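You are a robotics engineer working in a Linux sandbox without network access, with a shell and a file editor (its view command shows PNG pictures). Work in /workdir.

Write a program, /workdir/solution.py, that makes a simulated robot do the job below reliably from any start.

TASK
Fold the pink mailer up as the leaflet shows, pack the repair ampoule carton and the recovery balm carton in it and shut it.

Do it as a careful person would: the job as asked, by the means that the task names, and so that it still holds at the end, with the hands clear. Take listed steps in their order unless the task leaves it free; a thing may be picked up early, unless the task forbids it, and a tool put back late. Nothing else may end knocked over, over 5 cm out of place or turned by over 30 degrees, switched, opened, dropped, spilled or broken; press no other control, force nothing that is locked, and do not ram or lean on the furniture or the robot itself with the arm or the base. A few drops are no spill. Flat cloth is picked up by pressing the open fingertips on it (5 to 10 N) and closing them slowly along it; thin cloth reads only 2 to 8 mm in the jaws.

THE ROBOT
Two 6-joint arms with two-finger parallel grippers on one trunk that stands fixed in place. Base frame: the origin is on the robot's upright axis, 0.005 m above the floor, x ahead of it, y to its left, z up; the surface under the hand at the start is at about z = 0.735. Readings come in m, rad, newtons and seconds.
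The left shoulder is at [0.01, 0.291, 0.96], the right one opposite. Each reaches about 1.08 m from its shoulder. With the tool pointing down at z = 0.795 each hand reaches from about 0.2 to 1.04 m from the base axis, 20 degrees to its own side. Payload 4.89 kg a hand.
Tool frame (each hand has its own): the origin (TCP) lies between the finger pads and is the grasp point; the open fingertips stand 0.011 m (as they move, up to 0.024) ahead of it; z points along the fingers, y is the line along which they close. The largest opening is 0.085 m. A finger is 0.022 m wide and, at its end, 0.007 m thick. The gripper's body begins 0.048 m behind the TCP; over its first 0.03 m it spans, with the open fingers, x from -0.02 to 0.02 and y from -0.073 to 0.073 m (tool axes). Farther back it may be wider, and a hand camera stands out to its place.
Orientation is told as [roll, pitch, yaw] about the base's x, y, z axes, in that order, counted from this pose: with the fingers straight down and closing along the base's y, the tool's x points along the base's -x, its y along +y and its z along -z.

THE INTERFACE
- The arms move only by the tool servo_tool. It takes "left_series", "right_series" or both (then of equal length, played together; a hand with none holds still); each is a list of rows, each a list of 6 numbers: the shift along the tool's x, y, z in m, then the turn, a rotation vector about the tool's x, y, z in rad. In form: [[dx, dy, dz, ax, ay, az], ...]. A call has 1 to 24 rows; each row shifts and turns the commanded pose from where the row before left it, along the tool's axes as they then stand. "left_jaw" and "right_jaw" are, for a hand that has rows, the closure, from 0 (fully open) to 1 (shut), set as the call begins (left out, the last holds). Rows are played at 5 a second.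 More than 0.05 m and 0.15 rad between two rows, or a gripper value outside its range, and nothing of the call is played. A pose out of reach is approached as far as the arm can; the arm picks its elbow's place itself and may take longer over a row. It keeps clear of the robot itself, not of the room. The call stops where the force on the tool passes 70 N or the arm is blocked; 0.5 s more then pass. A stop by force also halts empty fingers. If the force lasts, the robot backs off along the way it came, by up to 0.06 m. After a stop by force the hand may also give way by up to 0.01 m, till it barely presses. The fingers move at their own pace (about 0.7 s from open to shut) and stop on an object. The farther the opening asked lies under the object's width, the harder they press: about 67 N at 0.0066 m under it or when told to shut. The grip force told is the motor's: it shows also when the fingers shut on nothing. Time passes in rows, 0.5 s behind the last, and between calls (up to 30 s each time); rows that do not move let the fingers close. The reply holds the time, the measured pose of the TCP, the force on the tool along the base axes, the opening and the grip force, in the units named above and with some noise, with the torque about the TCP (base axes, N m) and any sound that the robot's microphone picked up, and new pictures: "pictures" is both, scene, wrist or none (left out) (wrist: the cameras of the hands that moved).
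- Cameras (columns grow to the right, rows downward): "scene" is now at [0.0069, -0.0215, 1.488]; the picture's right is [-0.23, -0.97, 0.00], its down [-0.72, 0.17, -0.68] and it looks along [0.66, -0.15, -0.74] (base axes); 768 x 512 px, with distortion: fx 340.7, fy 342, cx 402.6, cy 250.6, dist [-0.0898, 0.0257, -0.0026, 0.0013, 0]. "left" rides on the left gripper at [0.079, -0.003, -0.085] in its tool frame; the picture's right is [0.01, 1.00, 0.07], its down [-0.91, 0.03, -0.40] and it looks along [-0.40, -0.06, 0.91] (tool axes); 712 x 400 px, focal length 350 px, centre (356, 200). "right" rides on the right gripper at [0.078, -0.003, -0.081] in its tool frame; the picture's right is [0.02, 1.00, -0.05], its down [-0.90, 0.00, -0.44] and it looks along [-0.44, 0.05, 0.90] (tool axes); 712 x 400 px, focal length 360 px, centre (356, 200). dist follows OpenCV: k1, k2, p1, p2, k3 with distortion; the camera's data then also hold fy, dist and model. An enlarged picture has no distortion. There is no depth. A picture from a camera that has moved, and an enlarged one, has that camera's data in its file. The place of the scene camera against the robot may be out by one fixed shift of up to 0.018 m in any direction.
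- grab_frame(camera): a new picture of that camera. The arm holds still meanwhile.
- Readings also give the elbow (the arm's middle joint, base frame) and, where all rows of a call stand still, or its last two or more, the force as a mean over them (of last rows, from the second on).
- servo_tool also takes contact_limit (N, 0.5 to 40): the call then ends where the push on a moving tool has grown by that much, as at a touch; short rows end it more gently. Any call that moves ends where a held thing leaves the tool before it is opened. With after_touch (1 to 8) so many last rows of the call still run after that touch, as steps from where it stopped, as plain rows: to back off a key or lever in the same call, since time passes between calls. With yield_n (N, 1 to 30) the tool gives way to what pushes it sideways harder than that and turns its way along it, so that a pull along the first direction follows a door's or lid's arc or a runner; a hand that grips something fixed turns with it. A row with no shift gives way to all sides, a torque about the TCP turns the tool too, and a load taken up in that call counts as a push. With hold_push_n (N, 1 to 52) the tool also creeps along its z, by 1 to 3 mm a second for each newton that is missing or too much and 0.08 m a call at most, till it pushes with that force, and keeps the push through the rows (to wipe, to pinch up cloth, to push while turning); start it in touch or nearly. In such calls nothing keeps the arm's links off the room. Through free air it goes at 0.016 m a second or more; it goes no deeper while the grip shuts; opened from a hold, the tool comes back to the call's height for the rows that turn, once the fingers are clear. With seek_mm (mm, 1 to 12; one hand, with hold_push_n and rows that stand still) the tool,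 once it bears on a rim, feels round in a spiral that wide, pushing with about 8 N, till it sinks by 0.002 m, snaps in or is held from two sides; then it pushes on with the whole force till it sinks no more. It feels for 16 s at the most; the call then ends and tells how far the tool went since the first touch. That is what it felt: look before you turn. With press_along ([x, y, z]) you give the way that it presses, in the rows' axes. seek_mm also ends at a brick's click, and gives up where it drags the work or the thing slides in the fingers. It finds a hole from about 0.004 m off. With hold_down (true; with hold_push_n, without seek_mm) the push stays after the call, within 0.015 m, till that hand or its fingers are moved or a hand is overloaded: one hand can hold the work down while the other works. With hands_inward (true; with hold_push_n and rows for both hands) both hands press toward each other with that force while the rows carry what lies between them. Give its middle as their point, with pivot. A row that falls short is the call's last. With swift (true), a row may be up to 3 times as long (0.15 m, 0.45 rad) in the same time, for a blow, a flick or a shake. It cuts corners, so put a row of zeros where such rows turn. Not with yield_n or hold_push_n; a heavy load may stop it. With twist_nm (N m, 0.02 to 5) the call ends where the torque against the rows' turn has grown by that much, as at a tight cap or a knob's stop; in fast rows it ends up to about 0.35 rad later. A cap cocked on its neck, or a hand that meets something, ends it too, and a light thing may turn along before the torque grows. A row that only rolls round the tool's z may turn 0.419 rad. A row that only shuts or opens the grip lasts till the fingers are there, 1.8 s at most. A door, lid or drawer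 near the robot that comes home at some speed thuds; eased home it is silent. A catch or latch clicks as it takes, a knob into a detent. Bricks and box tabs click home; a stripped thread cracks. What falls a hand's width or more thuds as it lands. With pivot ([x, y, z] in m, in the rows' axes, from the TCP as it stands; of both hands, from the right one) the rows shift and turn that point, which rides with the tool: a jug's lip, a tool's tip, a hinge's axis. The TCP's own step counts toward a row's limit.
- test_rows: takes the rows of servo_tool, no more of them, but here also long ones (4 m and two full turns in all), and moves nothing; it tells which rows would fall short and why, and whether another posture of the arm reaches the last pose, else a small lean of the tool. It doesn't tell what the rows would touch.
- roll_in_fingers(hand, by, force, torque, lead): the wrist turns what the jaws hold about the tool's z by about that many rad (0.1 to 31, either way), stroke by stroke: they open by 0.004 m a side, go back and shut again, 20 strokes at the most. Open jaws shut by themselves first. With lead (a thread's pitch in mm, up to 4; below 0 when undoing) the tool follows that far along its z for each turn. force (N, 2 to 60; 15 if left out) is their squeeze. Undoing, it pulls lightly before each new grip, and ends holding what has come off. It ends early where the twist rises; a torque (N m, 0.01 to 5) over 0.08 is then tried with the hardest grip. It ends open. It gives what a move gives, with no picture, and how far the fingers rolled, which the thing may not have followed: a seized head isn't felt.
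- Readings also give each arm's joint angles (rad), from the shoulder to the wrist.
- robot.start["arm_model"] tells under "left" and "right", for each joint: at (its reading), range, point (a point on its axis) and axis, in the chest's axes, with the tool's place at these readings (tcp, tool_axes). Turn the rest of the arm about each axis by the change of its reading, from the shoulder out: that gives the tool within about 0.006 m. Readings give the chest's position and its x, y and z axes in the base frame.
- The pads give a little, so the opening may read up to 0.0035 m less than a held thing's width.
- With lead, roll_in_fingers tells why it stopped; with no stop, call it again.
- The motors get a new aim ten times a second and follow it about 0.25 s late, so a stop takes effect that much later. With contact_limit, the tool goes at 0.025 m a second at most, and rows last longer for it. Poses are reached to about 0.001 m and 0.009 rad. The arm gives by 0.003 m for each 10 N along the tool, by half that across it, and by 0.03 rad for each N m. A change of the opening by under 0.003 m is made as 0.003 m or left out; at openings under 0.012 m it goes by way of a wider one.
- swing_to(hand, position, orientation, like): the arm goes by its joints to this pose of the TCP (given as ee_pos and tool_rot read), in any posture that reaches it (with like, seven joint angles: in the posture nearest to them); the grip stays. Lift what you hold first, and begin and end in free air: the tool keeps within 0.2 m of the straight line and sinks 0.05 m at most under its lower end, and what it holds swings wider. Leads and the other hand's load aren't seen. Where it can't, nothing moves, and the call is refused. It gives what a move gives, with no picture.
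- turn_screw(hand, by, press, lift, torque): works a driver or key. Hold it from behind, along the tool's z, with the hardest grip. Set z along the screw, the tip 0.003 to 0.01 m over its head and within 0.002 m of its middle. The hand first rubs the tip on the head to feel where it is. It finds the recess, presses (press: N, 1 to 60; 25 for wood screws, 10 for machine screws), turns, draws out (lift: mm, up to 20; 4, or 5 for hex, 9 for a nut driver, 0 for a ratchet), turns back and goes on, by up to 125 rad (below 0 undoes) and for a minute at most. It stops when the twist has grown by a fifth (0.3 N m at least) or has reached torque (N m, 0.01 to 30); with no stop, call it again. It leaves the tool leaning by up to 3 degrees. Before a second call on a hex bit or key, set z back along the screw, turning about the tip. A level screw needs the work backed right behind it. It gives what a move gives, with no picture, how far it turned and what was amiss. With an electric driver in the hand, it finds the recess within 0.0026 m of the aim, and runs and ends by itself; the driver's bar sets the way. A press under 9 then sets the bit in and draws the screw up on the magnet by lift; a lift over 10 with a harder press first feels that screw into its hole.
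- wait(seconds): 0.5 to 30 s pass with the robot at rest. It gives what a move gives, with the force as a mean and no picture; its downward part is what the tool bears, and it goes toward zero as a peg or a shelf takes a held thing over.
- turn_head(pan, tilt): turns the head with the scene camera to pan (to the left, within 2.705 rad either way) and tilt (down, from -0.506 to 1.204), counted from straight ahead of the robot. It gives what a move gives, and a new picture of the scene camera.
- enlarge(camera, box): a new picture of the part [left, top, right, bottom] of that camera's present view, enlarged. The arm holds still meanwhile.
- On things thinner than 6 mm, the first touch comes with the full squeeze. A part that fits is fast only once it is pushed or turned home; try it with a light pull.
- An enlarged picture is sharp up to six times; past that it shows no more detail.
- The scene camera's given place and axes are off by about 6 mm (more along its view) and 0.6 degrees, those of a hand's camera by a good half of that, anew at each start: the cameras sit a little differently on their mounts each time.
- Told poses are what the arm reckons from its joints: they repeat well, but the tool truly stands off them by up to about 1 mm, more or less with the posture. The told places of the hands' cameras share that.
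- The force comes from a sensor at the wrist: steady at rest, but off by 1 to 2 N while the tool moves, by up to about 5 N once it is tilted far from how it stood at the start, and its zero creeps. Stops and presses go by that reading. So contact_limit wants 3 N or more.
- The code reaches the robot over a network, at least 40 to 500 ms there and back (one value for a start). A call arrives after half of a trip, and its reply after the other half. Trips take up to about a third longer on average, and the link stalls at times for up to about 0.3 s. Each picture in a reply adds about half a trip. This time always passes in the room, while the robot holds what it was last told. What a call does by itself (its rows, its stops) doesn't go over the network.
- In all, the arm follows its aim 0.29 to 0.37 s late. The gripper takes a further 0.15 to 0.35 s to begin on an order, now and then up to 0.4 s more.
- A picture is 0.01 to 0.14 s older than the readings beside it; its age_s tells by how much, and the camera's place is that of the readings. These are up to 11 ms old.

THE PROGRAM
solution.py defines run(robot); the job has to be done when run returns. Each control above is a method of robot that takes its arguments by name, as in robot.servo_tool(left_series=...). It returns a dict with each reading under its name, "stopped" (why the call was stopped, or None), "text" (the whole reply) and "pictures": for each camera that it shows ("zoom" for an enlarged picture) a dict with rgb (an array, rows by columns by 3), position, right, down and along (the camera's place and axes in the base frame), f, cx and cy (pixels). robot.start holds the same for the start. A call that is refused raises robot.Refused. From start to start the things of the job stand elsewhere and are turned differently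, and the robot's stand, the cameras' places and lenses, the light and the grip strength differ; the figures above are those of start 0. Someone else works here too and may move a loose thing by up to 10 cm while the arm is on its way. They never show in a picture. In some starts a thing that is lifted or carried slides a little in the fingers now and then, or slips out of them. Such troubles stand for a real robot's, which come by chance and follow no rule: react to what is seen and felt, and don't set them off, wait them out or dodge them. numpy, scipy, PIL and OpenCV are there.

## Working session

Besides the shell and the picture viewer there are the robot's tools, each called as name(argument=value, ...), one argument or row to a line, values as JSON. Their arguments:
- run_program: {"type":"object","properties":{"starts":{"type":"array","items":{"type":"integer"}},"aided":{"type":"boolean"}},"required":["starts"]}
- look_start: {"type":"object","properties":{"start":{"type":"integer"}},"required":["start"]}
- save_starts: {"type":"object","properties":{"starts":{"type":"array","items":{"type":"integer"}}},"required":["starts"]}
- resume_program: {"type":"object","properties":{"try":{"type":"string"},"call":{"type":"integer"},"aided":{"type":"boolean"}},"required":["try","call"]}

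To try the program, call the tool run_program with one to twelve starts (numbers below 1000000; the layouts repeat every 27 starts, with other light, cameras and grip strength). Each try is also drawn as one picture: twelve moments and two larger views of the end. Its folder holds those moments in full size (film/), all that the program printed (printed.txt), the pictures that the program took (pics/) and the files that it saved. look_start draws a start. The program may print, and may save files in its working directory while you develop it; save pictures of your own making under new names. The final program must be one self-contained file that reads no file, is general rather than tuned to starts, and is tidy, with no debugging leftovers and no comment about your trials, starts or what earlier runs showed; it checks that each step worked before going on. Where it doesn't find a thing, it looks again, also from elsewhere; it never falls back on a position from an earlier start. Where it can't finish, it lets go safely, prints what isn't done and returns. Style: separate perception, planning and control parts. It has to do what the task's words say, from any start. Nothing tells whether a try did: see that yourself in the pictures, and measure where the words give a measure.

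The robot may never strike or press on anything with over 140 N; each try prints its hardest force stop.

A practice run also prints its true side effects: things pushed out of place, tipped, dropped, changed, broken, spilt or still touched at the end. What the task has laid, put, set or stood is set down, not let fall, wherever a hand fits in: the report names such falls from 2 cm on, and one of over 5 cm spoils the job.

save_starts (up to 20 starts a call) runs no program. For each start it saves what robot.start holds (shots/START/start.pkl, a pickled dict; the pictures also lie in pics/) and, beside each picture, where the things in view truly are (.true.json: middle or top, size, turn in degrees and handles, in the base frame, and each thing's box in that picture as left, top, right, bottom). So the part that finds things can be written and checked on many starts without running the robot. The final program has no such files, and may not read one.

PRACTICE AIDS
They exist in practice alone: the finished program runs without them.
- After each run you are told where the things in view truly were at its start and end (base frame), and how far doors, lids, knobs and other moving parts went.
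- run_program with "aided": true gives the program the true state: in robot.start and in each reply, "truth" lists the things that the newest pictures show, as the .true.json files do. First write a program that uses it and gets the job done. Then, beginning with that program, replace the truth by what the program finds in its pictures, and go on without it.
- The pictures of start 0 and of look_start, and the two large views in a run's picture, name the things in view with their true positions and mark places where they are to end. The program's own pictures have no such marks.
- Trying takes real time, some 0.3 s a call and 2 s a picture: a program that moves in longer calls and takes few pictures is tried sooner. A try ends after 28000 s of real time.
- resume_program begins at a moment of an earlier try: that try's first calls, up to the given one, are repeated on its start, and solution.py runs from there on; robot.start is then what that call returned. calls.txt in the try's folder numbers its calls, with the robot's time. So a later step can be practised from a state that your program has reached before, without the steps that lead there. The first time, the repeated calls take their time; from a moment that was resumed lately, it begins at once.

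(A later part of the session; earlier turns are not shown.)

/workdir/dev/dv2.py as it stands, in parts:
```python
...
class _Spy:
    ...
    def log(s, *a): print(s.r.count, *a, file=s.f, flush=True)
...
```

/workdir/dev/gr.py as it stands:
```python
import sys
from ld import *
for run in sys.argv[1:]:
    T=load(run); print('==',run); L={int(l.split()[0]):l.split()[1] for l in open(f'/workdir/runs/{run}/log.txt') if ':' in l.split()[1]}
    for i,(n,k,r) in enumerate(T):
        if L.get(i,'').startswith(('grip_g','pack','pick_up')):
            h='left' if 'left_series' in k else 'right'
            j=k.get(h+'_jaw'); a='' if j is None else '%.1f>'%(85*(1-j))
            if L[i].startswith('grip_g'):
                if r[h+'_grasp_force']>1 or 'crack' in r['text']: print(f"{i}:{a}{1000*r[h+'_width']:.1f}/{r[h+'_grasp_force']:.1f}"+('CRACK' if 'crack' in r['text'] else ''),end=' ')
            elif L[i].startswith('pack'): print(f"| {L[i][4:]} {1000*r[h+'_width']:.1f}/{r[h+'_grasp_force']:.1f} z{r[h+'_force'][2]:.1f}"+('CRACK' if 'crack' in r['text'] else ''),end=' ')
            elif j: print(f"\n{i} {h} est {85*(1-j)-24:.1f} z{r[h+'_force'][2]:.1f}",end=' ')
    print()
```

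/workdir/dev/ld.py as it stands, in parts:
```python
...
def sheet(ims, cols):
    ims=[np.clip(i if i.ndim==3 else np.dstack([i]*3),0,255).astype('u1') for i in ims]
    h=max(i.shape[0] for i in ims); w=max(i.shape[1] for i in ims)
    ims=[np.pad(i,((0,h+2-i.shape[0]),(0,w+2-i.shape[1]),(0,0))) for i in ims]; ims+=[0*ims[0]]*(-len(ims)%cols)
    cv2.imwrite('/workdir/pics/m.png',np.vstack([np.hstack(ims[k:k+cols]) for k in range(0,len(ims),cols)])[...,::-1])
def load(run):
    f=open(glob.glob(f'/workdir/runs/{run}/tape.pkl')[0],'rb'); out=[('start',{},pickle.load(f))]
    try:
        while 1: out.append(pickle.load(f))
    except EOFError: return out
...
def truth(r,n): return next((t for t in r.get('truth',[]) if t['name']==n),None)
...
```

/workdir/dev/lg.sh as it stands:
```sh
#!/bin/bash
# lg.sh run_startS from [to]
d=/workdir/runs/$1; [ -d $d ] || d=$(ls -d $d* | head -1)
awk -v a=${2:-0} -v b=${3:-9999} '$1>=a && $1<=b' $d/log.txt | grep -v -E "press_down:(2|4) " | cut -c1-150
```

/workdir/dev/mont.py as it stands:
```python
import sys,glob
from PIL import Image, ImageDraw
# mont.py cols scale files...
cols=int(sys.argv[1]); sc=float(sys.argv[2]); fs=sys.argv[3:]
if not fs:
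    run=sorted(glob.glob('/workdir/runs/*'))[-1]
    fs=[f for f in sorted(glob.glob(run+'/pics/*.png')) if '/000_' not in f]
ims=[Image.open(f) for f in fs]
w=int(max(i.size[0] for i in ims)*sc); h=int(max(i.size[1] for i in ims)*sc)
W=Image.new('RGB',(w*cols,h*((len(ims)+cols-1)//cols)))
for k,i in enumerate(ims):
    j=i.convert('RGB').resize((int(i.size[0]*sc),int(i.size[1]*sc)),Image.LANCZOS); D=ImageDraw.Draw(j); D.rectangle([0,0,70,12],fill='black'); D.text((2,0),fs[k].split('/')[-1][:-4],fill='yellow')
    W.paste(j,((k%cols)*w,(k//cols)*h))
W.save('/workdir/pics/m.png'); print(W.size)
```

resume_program(
  try="050_start1",
  call=331,
  aided=true,
)

```text
start 1: the program ran to its end; ended at 779 s after 37 calls; force stops 0; side effects: care box lid is still touched; care box flap is still touched; picture: runs/051_start1/film.png
truly, at the start (base frame, m): pink mailer middle [0.778, 0.111, 0.744], turned -73.0 degrees; repair ampoule carton middle [0.782, 0.454, 0.752], turned -56.0 degrees; pink mailer inside top [0.782, 0.112, 0.745], turned -73.0 degrees; recovery balm carton middle [0.91, -0.185, 0.752], turned -84.0 degrees; pink mailer left front ear middle [0.666, 0.193, 0.744], turned to -0.0 degrees (shut 90.0, open 0.0); pink mailer left inner wall middle [0.724, 0.294, 0.744], turned to 0.0 degrees (shut 90.0, open 0.0); pink mailer left wall top middle [0.734, 0.262, 0.744], turned to 0.0 degrees (shut 90.0, open 0.0); pink mailer left outer wall middle [0.744, 0.228, 0.744], turned to -0.0 degrees (shut 90.0, open 0.0); pink mailer front wall middle [0.697, 0.086, 0.744], turned to 0.0 degrees (shut 90.0, open 0.0)
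truly, at the end (base frame, m): pink mailer middle [0.692, 0.065, 0.744], turned -83.0 degrees; repair ampoule carton middle [0.692, 0.095, 0.755], turned -82.0 degrees; pink mailer inside top [0.696, 0.065, 0.745], turned -83.0 degrees; recovery balm carton middle [0.698, 0.029, 0.755], turned -83.0 degrees; pink mailer lid middle [0.714, 0.067, 0.849], turned to 35.5 degrees (shut 90.0, open 0.0); pink mailer tuck flap middle [0.682, 0.063, 0.863], turned to 142.3 degrees (shut 90.0, open 0.0); pink mailer right lid wing middle [0.705, -0.012, 0.835], turned to 95.5 degrees (shut 90.0, open 0.0); pink mailer right wall top middle [0.703, -0.022, 0.807], turned to 85.4 degrees (shut 90.0, open 0.0); pink mailer right back ear middle [0.732, -0.019, 0.773], turned to 89.5 degrees (shut 90.0, open 0.0); pink mailer right inner wall middle [0.702, -0.019, 0.776], turned to 94.0 degrees (shut 90.0, open 0.0); pink mailer back wall middle [0.745, 0.071, 0.775], turned to 90.9 degrees (shut 90.0, open 0.0); pink mailer right outer wall middle [0.703, -0.026, 0.775], turned to 89.6 degrees (shut 90.0, open 0.0); pink mailer right front ear middle [0.673, -0.026, 0.774], turned to 89.5 degrees (shut 90.0, open 0.0); pink mailer front wall middle [0.638, 0.058, 0.775], turned to 90.1 degrees (shut 90.0, open 0.0); pink mailer left lid wing middle [0.685, 0.142, 0.835], turned to 95.7 degrees (shut 90.0, open 0.0); pink mailer left wall top middle [0.681, 0.152, 0.807], turned to 89.2 degrees (shut 90.0, open 0.0)
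truly, parts that move: pink mailer left front ear turns from 90 (shut) to 0 (open) degrees: -0 at the start, -0 to 142.5 on the way, 89.5 at the end; pink mailer left inner wall turns from 90 (shut) to 0 (open) degrees: 0 at the start, 0 to 109.3 on the way, 90.2 at the end; pink mailer left wall top turns from 90 (shut) to 0 (open) degrees: 0 at the start, 0 to 98.1 on the way, 89.2 at the end; pink mailer left outer wall turns from 90 (shut) to 0 (open) degrees: -0 at the start, -0 to 91.8 on the way, 89.6 at the end; pink mailer front wall turns from 90 (shut) to 0 (open) degrees: 0 at the start, -3.2 to 90.1 on the way, 90.1 at the end; pink mailer right wall top turns from 90 (shut) to 0 (open) degrees: 0 at the start, 0 to 98.8 on the way, 85.4 at the end; pink mailer right outer wall turns from 90 (shut) to 0 (open) degrees: -0 at the start, -0 to 92.3 on the way, 89.6 at the end; pink mailer right inner wall turns from 90 (shut) to 0 (open) degrees: 0 at the start, 0 to 108.1 on the way, 94 at the end
```

```bash
cd /workdir/dev; ./lg.sh 051_start1 331 370 | cut -d' ' -f1,3- ; ls ../runs/051_start1/film | tail -4
```

```text
331 r2,0,0 w0  @0,0,1 y0.4 
332 l1,0,3 w42  @0,0,1 y0.4 
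333 l0,0,3 w42 L=1 TF=66 @0,0,1 y0.4 
334 l1,0,4 w42 TF=75 @0,0,1 y0.4 
335 l1,0,5 w42 TF=86 @-1,0,1 y0.2 
336 l1,0,5 w42 TF=97 @-1,0,1 y0.2 
337 l1,0,6 w42 TF=107 @-1,0,1 y0.2 
338 l0,0,6 w42 L=4 TF=110 @-1,0,1 y0.2 
339 l1,0,6 w42 BW=90 L=7 TF=114 @-1,0,1 y0.2 
340 l0,0,5 w42  @0,1,1 y0.2 
341 l0,0,5 w42 TF=116 @0,1,1 y0.2 
342 l1,1,6 w43 L=11 @0,1,1 y0.2 
343 l1,0,6 w43  @-1,-3,1 y0.4 
344 l0,1,5 w43 L=13 TF=122 @-1,-7,1 y0.2 
345 l0,1,6 w43 TF=126 @0,-12,1 y-0.4 
346 l1,1,5 w42 TF=131 @0,-17,1 y-0.4 
347 l0,1,5 w43 L=10 TF=135 @0,-25,1 y0.2 
348 l2,1,6 w43 L=14 @0,-26,1 y1.0 
349 l1,1,6 w43 L=18 @0,-27,1 y1.9 
350 l1,2,6 w43 L=22 @-1,-28,1 y2.4 
351 l1,1,6 w43 L=27 @-1,-28,1 y2.2 
352 l2,2,5 w43 L=32 @-1,-28,1 y2.8 
353 l1,2,5 w43 L=36 @-1,-28,1 y2.8 
354 l2,1,6 w44 L=41 @-1,-28,1 y2.7 
355 l3,2,6 w44 L=46 @-1,-28,1 y2.7 
356 l2,2,6 w44 L=42 @0,-31,1 y2.2 
357 l1,2,8 w45 L=38 @-1,-33,1 y1.3 
358 l2,2,10 w45 L=34 @-1,-35,1 y0.5 
359 l1,2,11 w44 L=31 TF=139 @-2,-37,1 y-0.9 
360 l1,1,10 w44  @-2,-40,1 y-2.5 
361 l0,0,6 w43 L=27 TF=143 @-3,-43,1 y-2.9 
362 l0,0,6 w43  @-3,-43,1 y-2.9 
363 l1,1,11 w44  @-3,-43,1 y-3.2 
364 l1,1,15 w44 L=30 @-3,-44,1 y-3.1 
365 l-1,-1,18 w45  @-3,-44,1 y-3.1 
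366 l-1,-1,23 w45 L=33 @-3,-44,1 y-3.1 
367 l0,-1,27 w46  @-3,-43,1 y-3.5 
368 l-1,-2,33 w46  @-3,-43,1 y-3.5 
08_432s.png
09_590s.png
10_690s.png
11_779s.png
```

```bash
cd /workdir/dev; cat > t.py <<'EOF'
from ld import *
T=load('050_start2')
for i in [*range(227,235),*range(249,268)]:
    n,k,r=T[i]; t=truth(r,'recovery balm carton') or {}
    print(i,r['time_s'],'%.1f'%(85*(1-k.get('right_jaw',1))),'%.1f'%(1000*r['right_width']),r['right_grasp_force'],r['right_force'],t.get('centre'),t.get('yaw'),t.get('size') if i in (227,262,267) else '')
print(T[249][2]['right_ee_pos'],T[249][2]['right_tool_rot'],T[227][2]['right_ee_pos'],T[227][2]['right_tool_rot'])
EOF
python3 t.py
```

```text
227 466.5 40.6 40.5 0.1 [-0.2, 0.2, 1.1] [0.767, -0.421, 0.758] -106.0 [0.038, 0.09, 0.019]
228 468.1 37.5 38.1 2.7 [0.1, 0.5, 1.3] [0.767, -0.421, 0.758] -106.0 
229 469.4 45.3 45.6 0.0 [0.1, 0.3, 0.5] [0.767, -0.421, 0.758] -106.0 
230 471.0 42.2 42.9 0.1 [0.1, 0.1, 0.8] [0.767, -0.421, 0.758] -106.0 
231 472.6 39.1 39.6 0.0 [0.1, 0.2, 0.9] [0.767, -0.421, 0.758] -106.0 
232 474.1 36.0 37.2 24.1 [-0.1, -0.3, 1.3] [0.767, -0.421, 0.758] -106.0 
233 476.2 0.0 36.3 0.3 [-0.7, 0.8, 2.7] [0.73, -0.376, 0.758] -106.0 
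234 477.6 52.3 52.5 0.1 [-0.1, 0.4, 0.6] [0.73, -0.376, 0.758] -106.0 
249 493.5 42.5 42.3 0.0 [0.1, 0.4, 1.0] [0.73, -0.376, 0.758] -106.0 
250 495.1 39.4 39.3 0.0 [0.2, 0.5, 0.9] [0.73, -0.376, 0.758] -106.0 
251 496.5 47.2 47.1 0.0 [0.0, 0.5, 1.1] [0.73, -0.376, 0.758] -106.0 
252 498.1 44.1 44.4 0.2 [0.0, 0.2, 1.1] [0.73, -0.376, 0.758] -106.0 
253 499.6 41.0 41.1 0.0 [-0.3, 0.5, 1.1] [0.73, -0.376, 0.758] -106.0 
254 501.2 37.9 38.4 0.0 [0.2, 0.4, 1.0] [0.73, -0.376, 0.758] -106.0 
255 502.6 45.7 46.5 0.0 [-0.1, 0.6, 1.3] [0.73, -0.376, 0.758] -106.0 
256 504.1 42.6 42.3 0.1 [-0.2, 0.4, 0.6] [0.73, -0.376, 0.758] -106.0 
257 505.8 39.5 39.3 0.1 [0.0, 0.6, 0.9] [0.73, -0.376, 0.758] -106.0 
258 507.4 36.4 36.3 0.4 [0.0, 0.4, 0.8] [0.73, -0.376, 0.758] -106.0 
259 508.9 44.2 44.4 0.0 [0.1, 0.1, 0.6] [0.73, -0.376, 0.758] -106.0 
260 510.5 41.1 41.1 0.0 [-0.3, 0.5, 0.8] [0.73, -0.376, 0.758] -106.0 
261 512.1 38.0 38.4 0.0 [0.0, 0.4, 1.0] [0.73, -0.376, 0.758] -106.0 
262 513.7 34.9 44.7 2.8 [0.3, 0.5, 0.9] [0.73, -0.376, 0.758] -106.0 [0.038, 0.09, 0.019]
263 515.3 42.7 42.3 0.2 [0.4, 0.3, 1.0] [0.73, -0.376, 0.758] -106.0 
264 516.9 39.6 39.3 0.1 [-0.1, 0.3, 1.0] [0.73, -0.376, 0.758] -106.0 
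265 518.5 36.5 36.3 0.3 [0.4, 0.4, 1.0] [0.73, -0.376, 0.758] -106.0 
266 520.0 33.4 33.9 2.1 [0.6, 0.5, 0.7] [0.73, -0.376, 0.758] -106.0 
267 521.4 41.2 41.7 0.2 [0.0, 0.2, 0.9] [0.73, -0.376, 0.758] -106.0 [0.038, 0.09, 0.019]
[0.7168, -0.3723, 0.7774] [0.002, 0.0, -0.29] [0.7533, -0.4175, 0.7765] [-0.002, 0.001, -0.283]
```

```bash
cd /workdir/dev; cat > t.py <<'EOF'
from ld import *
import os
for p in sorted(glob.glob('/workdir/runs/04[4-8]*/tape.pkl')):
    run=p.split('/')[-2]; T=load(run)
    for i,(n,k,r) in enumerate(T):
        if not isinstance(r,str) and 'crack' in r.get('text',''):
            h='left' if 'left_series' in k else 'right'
            print(run,i,[('%.1f'%(85*(1-T[j][1].get(h+'_jaw',1))),round(1000*T[j][2][h+'_width'],1),T[j][2][h+'_grasp_force']) for j in range(i-3,min(len(T),i+5))], T[i][2][h+'_tool_rot'])
EOF
python3 t.py; for r in 045 046 047 048; do echo $r; cut -c1-100 ../runs/$r*/printed.txt | head -24 | paste - - | cut -c1-200; done
```

```text
045
47.0:46.8/0.0 43.5:44.1/0.0 43.0:43.2/0.9 42.5:43.2/0.5 42.0:42.9/4.0 41.5:42.9/5.9 41.0:38.4/14.6 C	
046
48.7:48.9/0.0,48.9/0.0,48.9/0.0	45.6:45.9/0.0,45.9/0.1,45.9/0.0
42.5:43.2/1.5,43.2/1.0,43.2/1.2	39.4:42.3/24.7,42.3/24.8,42.3/24.8
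36.3:39.3/18.9CRACK,39.3/19.5,39.3/19.4	
047
45.3:45.9/0.0@12.9 42.2:42.9/4.7@14.5,42.9/4.5	44.9:45.6/0.1@20.6 41.8:42.9/6.5@22.2,42.9/6.0
44.5:44.4/0.1@28.3 41.4:42.9/7.2@29.9,42.9/6.9	43.1:43.2/0.1@36.0 40.0:42.3/17.2@37.6,42.3/17.2
43.4:43.5/0.0@43.7 40.3:42.3/16.7@45.3,42.3/16.8	43.7:43.5/0.1@51.4 40.6:42.9/10.8@52.9,42.9/10.8
44.1:44.1/0.1@59.1 41.0:42.9/8.5@60.7,42.9/8.9	
048Traceback (most recent call last):
  File "/workdir/dev/t.py", line 8, in <module>
    print(run,i,[('%.1f'%(85*(1-T[j][1].get(h+'_jaw',1))),round(1000*T[j][2][h+'_width'],1),T[j][2][h+'_grasp_force']) for j in range(i-3,min(len(T),i+5))], T[i][2][h+'_tool_rot'])
                                                                     ~~~~~~~^^^^^^^^^^^^
KeyError: 'left_width'
```

```bash
cd /workdir/dev; cat > t.py <<'EOF'
from ld import *
T=load('044_start2')
for i,(n,k,r) in enumerate(T):
    if not isinstance(r,str) and 'crack' in r.get('text',''):
        h='left' if 'left_series' in k else 'right'
        print(i,[('%.1f'%(85*(1-T[j][1].get(h+'_jaw',1))),round(1000*T[j][2][h+'_width'],1),T[j][2][h+'_grasp_force']) for j in range(i-3,min(len(T),i+5)) if h+'_width' in T[j][2]], T[i][2][h+'_tool_rot'])
T=load('050_start2'); print(T[233][2]['text'][:300]); print(T[262][2]['text'][-400:])
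EOF
python3 t.py; python3 gr.py 044_start1 044_start3 041_start1; cat ../runs/048*/printed.txt | head; ls ../runs/050_start2 ../runs/050_start2/pics | tr '\n' ' ' | sed 's/[0-9_a-z]*\.\(true\.\)\?json//g'
```

```text
186 [('65.5', 66.0, 0.1), ('0.0', 66.0, 0.0), ('41.5', 41.7, 0.1), ('41.5', 41.7, 0.1), ('38.3', 38.7, 0.4), ('35.1', 38.1, 22.4), ('0.0', 38.1, 22.4)] [0.004, -0.002, -0.175]
time_s: 476.2
left_ee_pos: [0.6219, 0.3136, 0.9521]
left_tool_rot: [-0.258, -0.002, -0.096]
left_force: [1.0, 0.0, -0.2]
left_moment: [0.01, 0.16, -0.06]
left_width: 0.0852
left_grasp_force: 0.2
left_joint angles: [-0.159, 0.25, 0.0, 1.796, 1.981, 1.321, -0.264]
left_elbow: [0.165, 0.43, 1.372]
righ
19]
right_moment: [-0.09, 0.04, 0.02]
right_width: 0.0447
right_grasp_force: 2.8
right_joint angles: [-0.133, 0.67, 0.0, 1.674, 2.342, 1.569, 0.155]
right_elbow: [0.3217, -0.4481, 1.2929]
right joints allow a turn about the tool's z of: [2.793, -3.142]
chest position: [-0.0, 0.0001, 0.9599]
chest axes: [[1.0, 0.0, 0.0], [0.0, 1.0, 0.0], [0.0, 0.0, 1.0]]
head pan, tilt: [-0.035, 0.799]
heard: crack
== 044_start1

177 left est 48.5 z0.2 
179 left est 24.5 z0.6 
180 left est 21.3 z0.5 
181 left est 18.1 z1.7 | :15 48.7/18.7 z-0.9 | :16 48.7/18.7 z-1.1 | :17 48.7/18.5 z-0.3 | :21 54.8/0.0 z-0.4 | :22 54.8/0.1 z-0.8 
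196 right est 42.5 z-0.3 
198 right est 18.5 z0.0 
199 right est 15.3 z-0.1 
200 right est 12.1 z-0.1 
201 right est 8.9 z-0.1 | :15 41.6/24.4 z-0.3 | :16 41.6/23.7 z-1.3 | :17 41.6/23.5 z0.1 | :21 47.7/0.0 z0.1 | :22 47.7/0.0 z-0.9 
== 044_start3

178 left est 41.0 z0.2 
180 left est 17.0 z0.6 
181 left est 13.8 z1.2 | :15 42.1/26.5 z0.0 | :16 42.1/26.2 z0.2 | :17 42.1/25.8 z0.1 | :21 47.9/0.2 z0.0 | :22 47.9/0.0 z-0.2 
199 right est 41.5 z0.0 
201 right est 17.5 z0.3 
202 right est 14.3 z0.7 
203 right est 11.1 z0.9 | :15 39.6/28.2 z-0.1 | :16 39.6/29.7 z-1.3 | :17 39.6/28.8 z0.6 | :21 45.7/0.1 z0.3 | :22 45.7/0.1 z-0.5 
== 041_start1

173 left est 48.0 z0.7 
175 left est 24.0 z0.9 
176 left est 20.8 z1.5 
177 left est 17.6 z0.8 | :15 48.7/23.4 z-1.1 | :16 48.7/23.0 z-1.1 | :17 48.7/23.0 z0.3 | :21 54.8/0.1 z-0.4 | :22 54.4/0.0 z-1.1 
192 right est 42.4 z0.1 
194 right est 18.4 z-0.5 
195 right est 15.2 z0.9 
196 right est 12.0 z-0.1 
197 right est 8.8 z-0.3 | :15 41.6/23.3 z-0.5 | :16 41.6/23.6 z-0.4 | :17 41.6/23.7 z-0.1 | :21 47.7/0.0 z0.0 | :22 47.7/0.1 z-0.3 
../runs/050_start2: calls.txt film film.png log.txt looks.pkl pics printed.txt solution.py tape.pkl  ../runs/050_start2/pics:  000_left.png  000_right.png  000_scene.png  001_scene.png  009_left.png  010_right.png  012_left.png  013_right.png  016_zoom.png  017_left.png  018_right.png  033_zoom.png  046_zoom.png  070_zoom.png  089_zoom.png  097_zoom.png  111_zoom.png  129_zoom.png  140_zoom.png  156_zoom.png  182_zoom.png  209_zoom.png  211_left.png  212_right.png  214_left.png  215_right.png  218_left.png  221_left.png  242_zoom.png  243_zoom.png  245_left.png  246_right.png  248_left.png  249_right.png  252_right.png  254_right.png  277_zoom.png  278_zoom.png  280_left.png  281_right.png  284_right.png  286_right.png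  320_zoom.png  321_zoom.png  331_zoom.png  349_zoom.png  369_zoom.png  373_zoom.png  383_zoom.png  385_right.png 
```

```bash
cd /workdir/dev; cat > ../solution.py <<'EOF'
import numpy as np
def run(robot):
    def s(gap=None,row=(0,0,0,0,0,0),n=1,show=True):
        k={} if gap is None else {'right_jaw':1-gap/85}
        r=robot.servo_tool(right_series=[list(row)]*n,**k)
        t=next((t for t in r['truth'] if t['name']=='recovery balm carton'),{})
        if show or 'crack' in r['text']: print(r['time_s'],gap,round(1000*r['right_width'],1),r['right_grasp_force'],t.get('centre')[:2],'CRACK' if 'crack' in r['text'] else '')
    def ladder(g):
        for k in (3,2,1,0): s(g+3.1*k,show=k==0)
    s(); s(row=(0,0.002,0,0,0,0),n=3); s(row=(0,-0.002,0,0,0,0),n=6); s(row=(0,0.002,0,0,0,0),n=3)
    ladder(36.4)
    s(50); s(row=(0,0,0,0,0.08,0.02)); ladder(37.5); ladder(36.4)
    s(50); s(row=(0,0,0,0,-0.08,-0.02)); ladder(37.5); ladder(36.4); ladder(35.6); ladder(34.9)
EOF
```

```text
(no output)
```

resume_program(
  try="050_start2",
  call=258,
  aided=true,
)

```text
start 2: the program ran to its end; ended at 561 s after 36 calls; force stops 0; side effects: care balm is still touched; picture: runs/052_start2/film.png
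truly, at the start (base frame, m): pink mailer middle [0.715, -0.109, 0.75], turned -99.0 degrees; repair ampoule carton middle [0.79, 0.272, 0.758], turned -100.0 degrees; pink mailer inside top [0.719, -0.11, 0.752], turned -99.0 degrees; recovery balm carton middle [0.767, -0.42, 0.758], turned -106.0 degrees; pink mailer right inner wall middle [0.685, -0.298, 0.75], turned to 0.0 degrees (shut 90.0, open 0.0); pink mailer right wall top middle [0.69, -0.264, 0.75], turned to 0.0 degrees (shut 90.0, open 0.0); pink mailer right front ear middle [0.614, -0.206, 0.75], turned to -0.0 degrees (shut 90.0, open 0.0); pink mailer left front ear middle [0.649, 0.014, 0.75], turned to -0.0 degrees (shut 90.0, open 0.0); pink mailer left inner wall middle [0.745, 0.08, 0.75], turned to 0.0 degrees (shut 90.0, open 0.0); pink mailer right outer wall middle [0.696, -0.23, 0.75], turned to -0.0 degrees (shut 90.0, open 0.0); pink mailer left wall top middle [0.739, 0.047, 0.75], turned to 0.0 degrees (shut 90.0, open 0.0); pink mailer left outer wall middle [0.734, 0.012, 0.75], turned to -0.0 degrees (shut 90.0, open 0.0); pink mailer front wall middle [0.631, -0.096, 0.75], turned to 0.0 degrees (shut 90.0, open 0.0); pink mailer right back ear middle [0.781, -0.232, 0.75], turned to 0.0 degrees (shut 90.0, open 0.0); pink mailer left back ear middle [0.815, -0.012, 0.75], turned to 0.0 degrees (shut 90.0, open 0.0); blue plug middle [0.796, -0.555, 0.756], turned -77.0 degrees
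truly, at the end (base frame, m): pink mailer middle [0.652, 0.002, 0.75], turned -95.0 degrees; repair ampoule carton middle [0.664, 0.035, 0.761], turned -95.0 degrees; pink mailer inside top [0.656, 0.002, 0.752], turned -95.0 degrees; recovery balm carton middle [0.731, -0.377, 0.758], turned -107.0 degrees; yellow plug middle [0.822, -0.541, 0.756], turned 82.0 degrees; blue plug middle [0.796, -0.555, 0.756], turned -77.0 degrees; blue plug middle [0.793, -0.58, 0.756], turned 82.0 degrees; yellow plug middle [0.817, -0.599, 0.756], turned -75.0 degrees; pink mailer left lid wing middle [0.717, 0.1, 0.866], turned to 0.0 degrees (shut 90.0, open 0.0); pink mailer left wall top middle [0.659, 0.09, 0.813], turned to 93.4 degrees (shut 90.0, open 0.0); red plug middle [0.84, -0.617, 0.756], turned -89.0 degrees; pink mailer left front ear middle [0.629, 0.092, 0.781], turned to 89.5 degrees (shut 90.0, open 0.0); pink mailer left outer wall middle [0.66, 0.093, 0.782], turned to 89.6 degrees (shut 90.0, open 0.0); pink mailer right lid wing middle [0.7, -0.105, 0.866], turned to -1.4 degrees (shut 90.0, open 0.0); pink mailer left inner wall middle [0.659, 0.086, 0.782], turned to 85.9 degrees (shut 90.0, open 0.0); pink mailer right back ear middle [0.675, -0.088, 0.781], turned to 89.5 degrees (shut 90.0, open 0.0)
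truly, parts that move: pink mailer right inner wall turns from 90 (shut) to 0 (open) degrees: 0 at the start, 0 to 109.6 on the way, 89.6 at the end; pink mailer right wall top turns from 90 (shut) to 0 (open) degrees: 0 at the start, 0 to 98.6 on the way, 89.8 at the end; pink mailer right front ear turns from 90 (shut) to 0 (open) degrees: -0 at the start, -0 to 145 on the way, 89.5 at the end; pink mailer left front ear turns from 90 (shut) to 0 (open) degrees: -0 at the start, -0 to 141.2 on the way, 89.5 at the end; pink mailer left inner wall turns from 90 (shut) to 0 (open) degrees: 0 at the start, 0 to 105.9 on the way, 85.9 at the end; pink mailer right outer wall turns from 90 (shut) to 0 (open) degrees: -0 at the start, -0.1 to 92 on the way, 89.6 at the end; pink mailer left wall top turns from 90 (shut) to 0 (open) degrees: 0 at the start, 0 to 98.4 on the way, 93.4 at the end; pink mailer left outer wall turns from 90 (shut) to 0 (open) degrees: -0 at the start, -0 to 93 on the way, 89.6 at the end
508.3 None 36.3 0.0 [0.73, -0.376] 
509.6 None 36.3 0.6 [0.732, -0.371] 
511.6 None 36.3 0.3 [0.729, -0.382] 
512.9 None 36.3 0.1 [0.731, -0.377] 
519.5 36.4 36.3 0.0 [0.731, -0.377] 
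520.8 50 50.4 0.0 [0.731, -0.377] 
521.7 None 50.4 0.0 [0.731, -0.377] 
528.1 37.5 37.2 0.0 [0.731, -0.377] 
534.0 36.4 36.9 0.9 [0.731, -0.377] 
535.4 50 50.4 0.2 [0.731, -0.377] 
536.3 None 50.4 0.0 [0.731, -0.377] 
542.6 37.5 37.5 0.0 [0.731, -0.377] 
548.7 36.4 36.3 0.0 [0.731, -0.377] 
554.9 35.6 36.0 2.7 [0.731, -0.377] 
561.0 34.9 36.0 6.0 [0.731, -0.377]
```

```bash
cd /workdir/dev; cat > t.py <<'EOF'
from ld import *
T=load('050_start2'); print(T[262][1])
open('../solution.py','w').write('''
def run(robot):
    def s(**k):
        r=robot.servo_tool(**k)
        t=next((t for t in r['truth'] if t['name']=='recovery balm carton'),{})
        print(r['time_s'],round(1000*r['right_width'],1),r['right_grasp_force'],r['right_force'],r['right_moment'],t.get('centre'),'CRACK' if 'crack' in r['text'] else '')
    s(pictures='wrist',**%r)
    s(pictures='wrist',right_series=[[0]*6])
    s(right_series=[[0]*6]*10)
''' % T[262][1])
EOF
python3 t.py
```

```text
{'right_series': [[0.0, 0.0, 0.0, 0.0, 0.0, -0.0]], 'right_jaw': 0.5899909955497017}
```

resume_program(
  try="050_start2",
  call=261,
  aided=true,
)

```text
start 2: the program ran to its end; ended at 517 s after 3 calls; force stops 0; side effects: care balm broken; the hand isn't clear of care balm; picture: runs/053_start2/film.png
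truly, at the start (base frame, m): pink mailer middle [0.715, -0.109, 0.75], turned -99.0 degrees; repair ampoule carton middle [0.79, 0.272, 0.758], turned -100.0 degrees; pink mailer inside top [0.719, -0.11, 0.752], turned -99.0 degrees; recovery balm carton middle [0.767, -0.42, 0.758], turned -106.0 degrees; pink mailer right inner wall middle [0.685, -0.298, 0.75], turned to 0.0 degrees (shut 90.0, open 0.0); pink mailer right wall top middle [0.69, -0.264, 0.75], turned to 0.0 degrees (shut 90.0, open 0.0); pink mailer right front ear middle [0.614, -0.206, 0.75], turned to -0.0 degrees (shut 90.0, open 0.0); pink mailer left front ear middle [0.649, 0.014, 0.75], turned to -0.0 degrees (shut 90.0, open 0.0); pink mailer left inner wall middle [0.745, 0.08, 0.75], turned to 0.0 degrees (shut 90.0, open 0.0); pink mailer right outer wall middle [0.696, -0.23, 0.75], turned to -0.0 degrees (shut 90.0, open 0.0); pink mailer left wall top middle [0.739, 0.047, 0.75], turned to 0.0 degrees (shut 90.0, open 0.0); pink mailer left outer wall middle [0.734, 0.012, 0.75], turned to -0.0 degrees (shut 90.0, open 0.0); pink mailer front wall middle [0.631, -0.096, 0.75], turned to 0.0 degrees (shut 90.0, open 0.0); pink mailer right back ear middle [0.781, -0.232, 0.75], turned to 0.0 degrees (shut 90.0, open 0.0); pink mailer left back ear middle [0.815, -0.012, 0.75], turned to 0.0 degrees (shut 90.0, open 0.0); blue plug middle [0.796, -0.555, 0.756], turned -77.0 degrees
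truly, at the end (base frame, m): pink mailer middle [0.652, 0.002, 0.75], turned -95.0 degrees; repair ampoule carton middle [0.664, 0.035, 0.761], turned -95.0 degrees; pink mailer inside top [0.656, 0.002, 0.752], turned -95.0 degrees; recovery balm carton middle [0.73, -0.376, 0.758], turned -106.0 degrees; yellow plug middle [0.822, -0.541, 0.756], turned 82.0 degrees; blue plug middle [0.796, -0.555, 0.756], turned -77.0 degrees; blue plug middle [0.793, -0.58, 0.756], turned 82.0 degrees; yellow plug middle [0.817, -0.599, 0.756], turned -75.0 degrees; pink mailer left lid wing middle [0.717, 0.1, 0.866], turned to 0.0 degrees (shut 90.0, open 0.0); pink mailer left wall top middle [0.659, 0.09, 0.813], turned to 93.4 degrees (shut 90.0, open 0.0); red plug middle [0.84, -0.617, 0.756], turned -89.0 degrees; pink mailer left outer wall middle [0.66, 0.093, 0.782], turned to 89.6 degrees (shut 90.0, open 0.0); pink mailer right lid wing middle [0.7, -0.105, 0.866], turned to -1.4 degrees (shut 90.0, open 0.0); pink mailer left inner wall middle [0.659, 0.086, 0.782], turned to 85.9 degrees (shut 90.0, open 0.0); pink mailer right back ear middle [0.675, -0.088, 0.781], turned to 89.5 degrees (shut 90.0, open 0.0); pink mailer right outer wall middle [0.644, -0.088, 0.782], turned to 89.6 degrees (shut 90.0, open 0.0)
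truly, parts that move: pink mailer right inner wall turns from 90 (shut) to 0 (open) degrees: 0 at the start, 0 to 0 on the way, 0 at the end; pink mailer right wall top turns from 90 (shut) to 0 (open) degrees: 0 at the start, 0 to 0 on the way, 0 at the end; pink mailer right front ear turns from 90 (shut) to 0 (open) degrees: -0 at the start, -0 to -0 on the way, -0 at the end; pink mailer left front ear turns from 90 (shut) to 0 (open) degrees: -0 at the start, -0 to -0 on the way, -0 at the end; pink mailer left inner wall turns from 90 (shut) to 0 (open) degrees: 0 at the start, 0 to 85.9 on the way, 85.9 at the end; pink mailer right outer wall turns from 90 (shut) to 0 (open) degrees: -0 at the start, -0 to 89.6 on the way, 89.6 at the end; pink mailer left wall top turns from 90 (shut) to 0 (open) degrees: 0 at the start, 0 to 93.4 on the way, 93.4 at the end; pink mailer left outer wall turns from 90 (shut) to 0 (open) degrees: -0 at the start, -0 to 89.6 on the way, 89.6 at the end
513.7 43.2 0.1 [0.3, 0.3, 1.1] [-0.05, 0.04, 0.02] [0.73, -0.376, 0.758] CRACK
514.3 35.7 0.0 [0.2, 0.6, 0.7] [-0.07, 0.03, 0.02] [0.73, -0.376, 0.758] 
517.1 35.1 0.0 [0.3, 0.3, 0.9] [-0.04, 0.03, 0.01] [0.73, -0.376, 0.758]
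```

```bash
cd /workdir/dev; ls ../runs/053_start2/pics/*.png; python3 mont.py 2 0.8 $(ls ../runs/053_start2/pics/*right.png | tail -2) ../runs/050_start2/pics/221_left.png $(ls ../runs/050_start4/pics/*right.png | tail -1)
```

```text
../runs/053_start2/pics/306_right.png
../runs/053_start2/pics/307_right.png
(1138, 640)
```

View /workdir/pics/m.png

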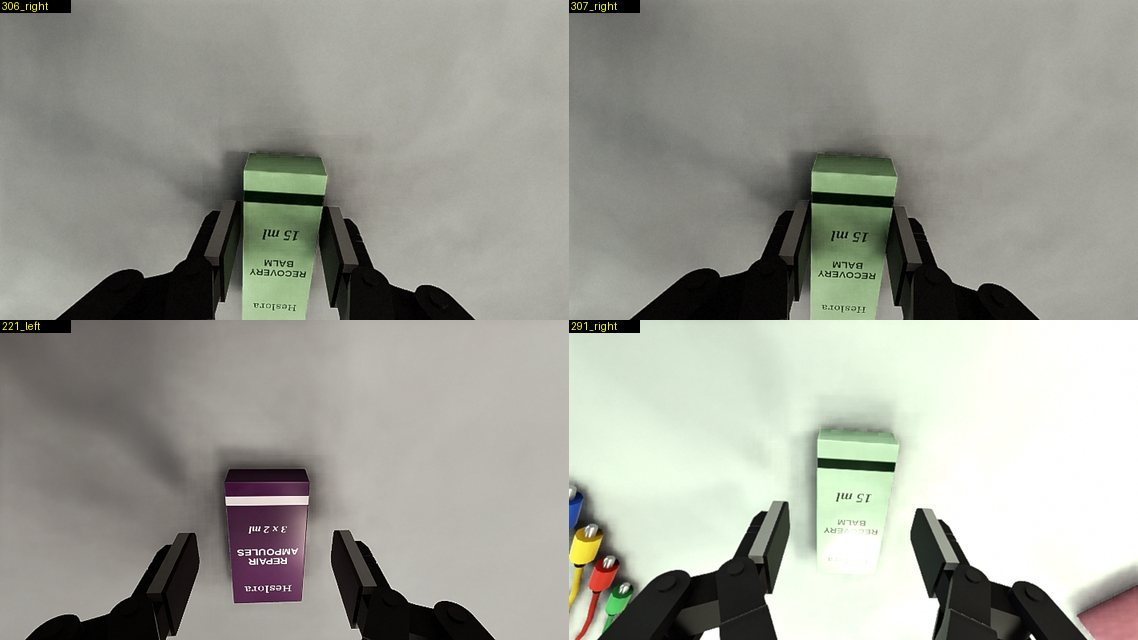

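```bash
cd /workdir/dev; cat > ../solution.py <<'EOF'
import numpy as np
def run(robot):
    rng=np.random.default_rng(1); st={'c':False}
    def s(gap=None,row=(0,0,0,0,0,0),n=1):
        k={} if gap is None else {'right_jaw':1-gap/85}
        r=robot.servo_tool(right_series=[[float(x) for x in row]]*n,**k)
        if 'crack' in r['text']: st['c']=True
        return r
    def series(name,N):
        out=[]
        for i in range(N):
            d=np.r_[rng.normal(0,.001),rng.normal(0,.0004),rng.normal(0,.0004),rng.normal(0,.002,2),rng.normal(0,.005)]
            g=34.9+rng.uniform(-.4,.1)
            s(g+9.3,d); s(g+6.2); s(g+3.1); r=s(g,n=3); out.append('%.1f/%.0f'%(1000*r['right_width'],r['right_grasp_force'])); s(g+9.3); s(None,-d)
            if st['c']: break
        print(name,len(out),'CRACK' if st['c'] else '',' '.join(out))
    s(47); s(None,(0,0,-.001,0,.13,0),2)
    series('tilted',50)
    s(47); s(None,(0,0,.001,0,-.13,0),2)
    if not st['c']: series('upright',50)
EOF
```

```text
(no output)
```

resume_program(
  try="050_start2",
  call=261,
)

```text
start 2: the program ran to its end; ended at 526 s after 10 calls; force stops 0; side effects: care balm broken; the hand isn't clear of care balm; picture: runs/054_start2/film.png
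truly, at the start (base frame, m): pink mailer middle [0.715, -0.109, 0.75], turned -99.0 degrees; repair ampoule carton middle [0.79, 0.272, 0.758], turned -100.0 degrees; pink mailer inside top [0.719, -0.11, 0.752], turned -99.0 degrees; recovery balm carton middle [0.767, -0.42, 0.758], turned -106.0 degrees; pink mailer right inner wall middle [0.685, -0.298, 0.75], turned to 0.0 degrees (shut 90.0, open 0.0); pink mailer right wall top middle [0.69, -0.264, 0.75], turned to 0.0 degrees (shut 90.0, open 0.0); pink mailer right front ear middle [0.614, -0.206, 0.75], turned to -0.0 degrees (shut 90.0, open 0.0); pink mailer left front ear middle [0.649, 0.014, 0.75], turned to -0.0 degrees (shut 90.0, open 0.0); pink mailer left inner wall middle [0.745, 0.08, 0.75], turned to 0.0 degrees (shut 90.0, open 0.0); pink mailer right outer wall middle [0.696, -0.23, 0.75], turned to -0.0 degrees (shut 90.0, open 0.0); pink mailer left wall top middle [0.739, 0.047, 0.75], turned to 0.0 degrees (shut 90.0, open 0.0); pink mailer left outer wall middle [0.734, 0.012, 0.75], turned to -0.0 degrees (shut 90.0, open 0.0); pink mailer front wall middle [0.631, -0.096, 0.75], turned to 0.0 degrees (shut 90.0, open 0.0); pink mailer right back ear middle [0.781, -0.232, 0.75], turned to 0.0 degrees (shut 90.0, open 0.0); pink mailer left back ear middle [0.815, -0.012, 0.75], turned to 0.0 degrees (shut 90.0, open 0.0); blue plug middle [0.796, -0.555, 0.756], turned -77.0 degrees
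truly, at the end (base frame, m): pink mailer middle [0.652, 0.002, 0.75], turned -95.0 degrees; repair ampoule carton middle [0.664, 0.035, 0.761], turned -95.0 degrees; pink mailer inside top [0.656, 0.002, 0.752], turned -95.0 degrees; recovery balm carton middle [0.73, -0.376, 0.758], turned -107.0 degrees; yellow plug middle [0.822, -0.541, 0.756], turned 82.0 degrees; blue plug middle [0.796, -0.555, 0.756], turned -77.0 degrees; blue plug middle [0.793, -0.58, 0.756], turned 82.0 degrees; yellow plug middle [0.817, -0.599, 0.756], turned -75.0 degrees; pink mailer left lid wing middle [0.717, 0.1, 0.866], turned to 0.0 degrees (shut 90.0, open 0.0); pink mailer left wall top middle [0.659, 0.09, 0.813], turned to 93.4 degrees (shut 90.0, open 0.0); red plug middle [0.84, -0.617, 0.756], turned -89.0 degrees; pink mailer left outer wall middle [0.66, 0.093, 0.782], turned to 89.6 degrees (shut 90.0, open 0.0); pink mailer right lid wing middle [0.7, -0.105, 0.866], turned to -1.4 degrees (shut 90.0, open 0.0); pink mailer left inner wall middle [0.659, 0.086, 0.782], turned to 85.9 degrees (shut 90.0, open 0.0); pink mailer right back ear middle [0.675, -0.088, 0.781], turned to 89.5 degrees (shut 90.0, open 0.0); pink mailer right outer wall middle [0.644, -0.088, 0.782], turned to 89.6 degrees (shut 90.0, open 0.0)
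truly, parts that move: pink mailer right inner wall turns from 90 (shut) to 0 (open) degrees: 0 at the start, 0 to 0 on the way, 0 at the end; pink mailer right wall top turns from 90 (shut) to 0 (open) degrees: 0 at the start, 0 to 0 on the way, 0 at the end; pink mailer right front ear turns from 90 (shut) to 0 (open) degrees: -0 at the start, -0 to -0 on the way, -0 at the end; pink mailer left front ear turns from 90 (shut) to 0 (open) degrees: -0 at the start, -0 to -0 on the way, -0 at the end; pink mailer left inner wall turns from 90 (shut) to 0 (open) degrees: 0 at the start, 0 to 85.9 on the way, 85.9 at the end; pink mailer right outer wall turns from 90 (shut) to 0 (open) degrees: -0 at the start, -0 to 89.6 on the way, 89.6 at the end; pink mailer left wall top turns from 90 (shut) to 0 (open) degrees: 0 at the start, 0 to 93.4 on the way, 93.4 at the end; pink mailer left outer wall turns from 90 (shut) to 0 (open) degrees: -0 at the start, -0 to 89.6 on the way, 89.6 at the end
tilted 1 CRACK 44.1/0
```

```bash
cd /workdir/dev; cat > ../solution.py <<'EOF'
def run(robot):
    def p(r): print(r.get('time_s'),round(1000*r.get('right_width',0),1),r.get('right_grasp_force'),'CRACK' if 'crack' in r['text'] else '',end=' | ')
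    p(robot.start)
    p(robot.servo_tool(right_series=[[0.0012,0,0,0,0,0]],right_jaw=0.58999))
    for i in range(14): p(robot.grab_frame(camera='right'))
EOF
sed -n 258,264p ../runs/050_start2/calls.txt | cut -c1-200
```

```text
258 507.4 s servo_tool
259 508.9 s servo_tool
260 510.5 s servo_tool
261 512.1 s servo_tool
262 513.7 s servo_tool
263 515.3 s servo_tool
264 516.9 s servo_tool
```

resume_program(
  try="050_start2",
  call=261,
)

```text
start 2: the program ran to its end; ended at 516 s after 15 calls; force stops 0; side effects: care balm broken; the hand isn't clear of care balm; picture: runs/055_start2/film.png
truly, at the start (base frame, m): pink mailer middle [0.715, -0.109, 0.75], turned -99.0 degrees; repair ampoule carton middle [0.79, 0.272, 0.758], turned -100.0 degrees; pink mailer inside top [0.719, -0.11, 0.752], turned -99.0 degrees; recovery balm carton middle [0.767, -0.42, 0.758], turned -106.0 degrees; pink mailer right inner wall middle [0.685, -0.298, 0.75], turned to 0.0 degrees (shut 90.0, open 0.0); pink mailer right wall top middle [0.69, -0.264, 0.75], turned to 0.0 degrees (shut 90.0, open 0.0); pink mailer right front ear middle [0.614, -0.206, 0.75], turned to -0.0 degrees (shut 90.0, open 0.0); pink mailer left front ear middle [0.649, 0.014, 0.75], turned to -0.0 degrees (shut 90.0, open 0.0); pink mailer left inner wall middle [0.745, 0.08, 0.75], turned to 0.0 degrees (shut 90.0, open 0.0); pink mailer right outer wall middle [0.696, -0.23, 0.75], turned to -0.0 degrees (shut 90.0, open 0.0); pink mailer left wall top middle [0.739, 0.047, 0.75], turned to 0.0 degrees (shut 90.0, open 0.0); pink mailer left outer wall middle [0.734, 0.012, 0.75], turned to -0.0 degrees (shut 90.0, open 0.0); pink mailer front wall middle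 [0.631, -0.096, 0.75], turned to 0.0 degrees (shut 90.0, open 0.0); pink mailer right back ear middle [0.781, -0.232, 0.75], turned to 0.0 degrees (shut 90.0, open 0.0); pink mailer left back ear middle [0.815, -0.012, 0.75], turned to 0.0 degrees (shut 90.0, open 0.0); blue plug middle [0.796, -0.555, 0.756], turned -77.0 degrees
truly, at the end (base frame, m): pink mailer middle [0.652, 0.002, 0.75], turned -95.0 degrees; repair ampoule carton middle [0.664, 0.035, 0.761], turned -95.0 degrees; pink mailer inside top [0.656, 0.002, 0.752], turned -95.0 degrees; recovery balm carton middle [0.73, -0.376, 0.758], turned -106.0 degrees; yellow plug middle [0.822, -0.541, 0.756], turned 82.0 degrees; blue plug middle [0.796, -0.555, 0.756], turned -77.0 degrees; blue plug middle [0.793, -0.58, 0.756], turned 82.0 degrees; pink mailer left lid wing middle [0.717, 0.1, 0.866], turned to 0.0 degrees (shut 90.0, open 0.0); yellow plug middle [0.817, -0.599, 0.756], turned -75.0 degrees; pink mailer left wall top middle [0.659, 0.09, 0.813], turned to 93.4 degrees (shut 90.0, open 0.0); red plug middle [0.84, -0.617, 0.756], turned -89.0 degrees; pink mailer left outer wall middle [0.66, 0.093, 0.782], turned to 89.6 degrees (shut 90.0, open 0.0); pink mailer right lid wing middle [0.7, -0.105, 0.866], turned to -1.4 degrees (shut 90.0, open 0.0); pink mailer left inner wall middle [0.659, 0.086, 0.782], turned to 85.9 degrees (shut 90.0, open 0.0); pink mailer right back ear middle [0.675, -0.088, 0.781], turned to 89.5 degrees (shut 90.0, open 0.0); pink mailer right outer wall middle [0.644, -0.088, 0.782], turned to 89.6 degrees (shut 90.0, open 0.0)
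truly, parts that move: pink mailer right inner wall turns from 90 (shut) to 0 (open) degrees: 0 at the start, 0 to 0 on the way, 0 at the end; pink mailer right wall top turns from 90 (shut) to 0 (open) degrees: 0 at the start, 0 to 0 on the way, 0 at the end; pink mailer right front ear turns from 90 (shut) to 0 (open) degrees: -0 at the start, -0 to -0 on the way, -0 at the end; pink mailer left front ear turns from 90 (shut) to 0 (open) degrees: -0 at the start, -0 to -0 on the way, -0 at the end; pink mailer left inner wall turns from 90 (shut) to 0 (open) degrees: 0 at the start, 0 to 85.9 on the way, 85.9 at the end; pink mailer right outer wall turns from 90 (shut) to 0 (open) degrees: -0 at the start, -0 to 89.6 on the way, 89.6 at the end; pink mailer left wall top turns from 90 (shut) to 0 (open) degrees: 0 at the start, 0 to 93.4 on the way, 93.4 at the end; pink mailer left outer wall turns from 90 (shut) to 0 (open) degrees: -0 at the start, -0 to 89.6 on the way, 89.6 at the end
512.1 38.4 0.1  | 513.7 43.2 0.0 CRACK | None 0 None  | None 0 None  | None 0 None  | None 0 None  | None 0 None  | None 0 None  | None 0 None  | None 0 None  | None 0 None  | None 0 None  | None 0 None  | None 0 None  | None 0 None  | None 0 None  |
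```

```bash
cd /workdir/dev; tail -10 ../runs/054_start2/calls.txt | cut -c1-12 | tr '\n' ' '; echo; tail -9 ../runs/052_start2/calls.txt | cut -c1-12| tr '\n' ' '; echo;  sed -n 184,188p ../runs/044_start2/calls.txt | cut -c1-12| tr '\n' ' '; echo; tail -15 ../runs/055_start2/calls.txt | cut -c1-12| tr '\n' ' '; cat > t.py <<'EOF'
from ld import *
fs=sorted(glob.glob('/workdir/runs/055_start2/pics/*right.png'))
sheet([cv2.imread(f)[170:400,230:480,::-1] for f in fs[:5]],5)
EOF
python3 t.py
```

```text
262 513.4 s  263 514.6 s  264 516.1 s  265 517.7 s  266 519.3 s  267 521.3 s  268 522.6 s  269 523.6 s  270 525.2 s  271 526.3 s  
286 548.7 s  287 550.1 s  288 551.7 s  289 553.3 s  290 554.9 s  291 556.2 s  292 557.8 s  293 559.4 s  294 561.0 s  
184 406.7 s  185 408.4 s  186 410.6 s  187 412.1 s  188 413.7 s  
262 513.7 s  263 513.8 s  264 513.9 s  265 514.1 s  266 514.2 s  267 514.3 s  268 514.5 s  269 514.6 s  270 514.8 s  271 514.9 s  272 515.0 s  273 515.2 s  274 515.3 s  275 515.5 s  276 515.6 s  
```

View /workdir/pics/m.png

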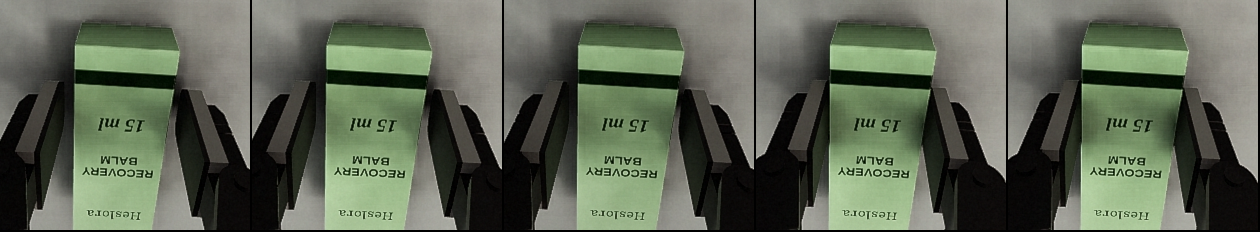

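```bash
cd /workdir/dev; cat > ../solution.py <<'EOF'
def run(robot):
    def p(r): print(r.get('time_s'),round(1000*r.get('right_width',0),1),r.get('right_grasp_force'),r.get('stopped'),'CRACK' if 'crack' in r['text'] else '',end=' | ')
    p(robot.servo_tool(right_series=[[0.008,0,0,0,0,0]],right_jaw=0.58999))
    for i in range(12): robot.grab_frame(camera='right')
    p(robot.wait(seconds=0.5))
EOF
cat > t.py <<'EOF'
from ld import *
for run in '049_start2 050_start1 050_start2 050_start11 050_start4'.split():
    T=load(run); L={int(l.split()[0]):l.split()[1] for l in open(f'/workdir/runs/{run}/log.txt') if ':' in l.split()[1]}
    o=[]
    for i,(n,k,r) in enumerate(T):
        if L.get(i,'').startswith('grip_g'):
            h='left' if 'left_series' in k else 'right'
            if r[h+'_grasp_force']>1: o.append('%.1fs/%.0fN'%(r['time_s']-T[i-1][2]['time_s'],r[h+'_grasp_force']))
            elif abs(1000*r[h+'_width']-85*(1-k[h+'_jaw']))>1: o.append('odd%d'%i)
    print(run,*o)
EOF
python3 t.py
```

```text
049_start2 1.6s/4N 1.6s/15N 1.6s/8N
050_start1 odd189 1.7s/3N 1.8s/1N 1.5s/10N 1.8s/2N 1.8s/6N odd237 1.3s/10N 1.7s/4N 1.3s/9N
050_start2 1.5s/7N 1.6s/3N 1.5s/24N 1.6s/3N 1.5s/2N 1.6s/9N
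050_start11 1.6s/5N 1.6s/16N 1.7s/10N
050_start4 1.7s/11N
```

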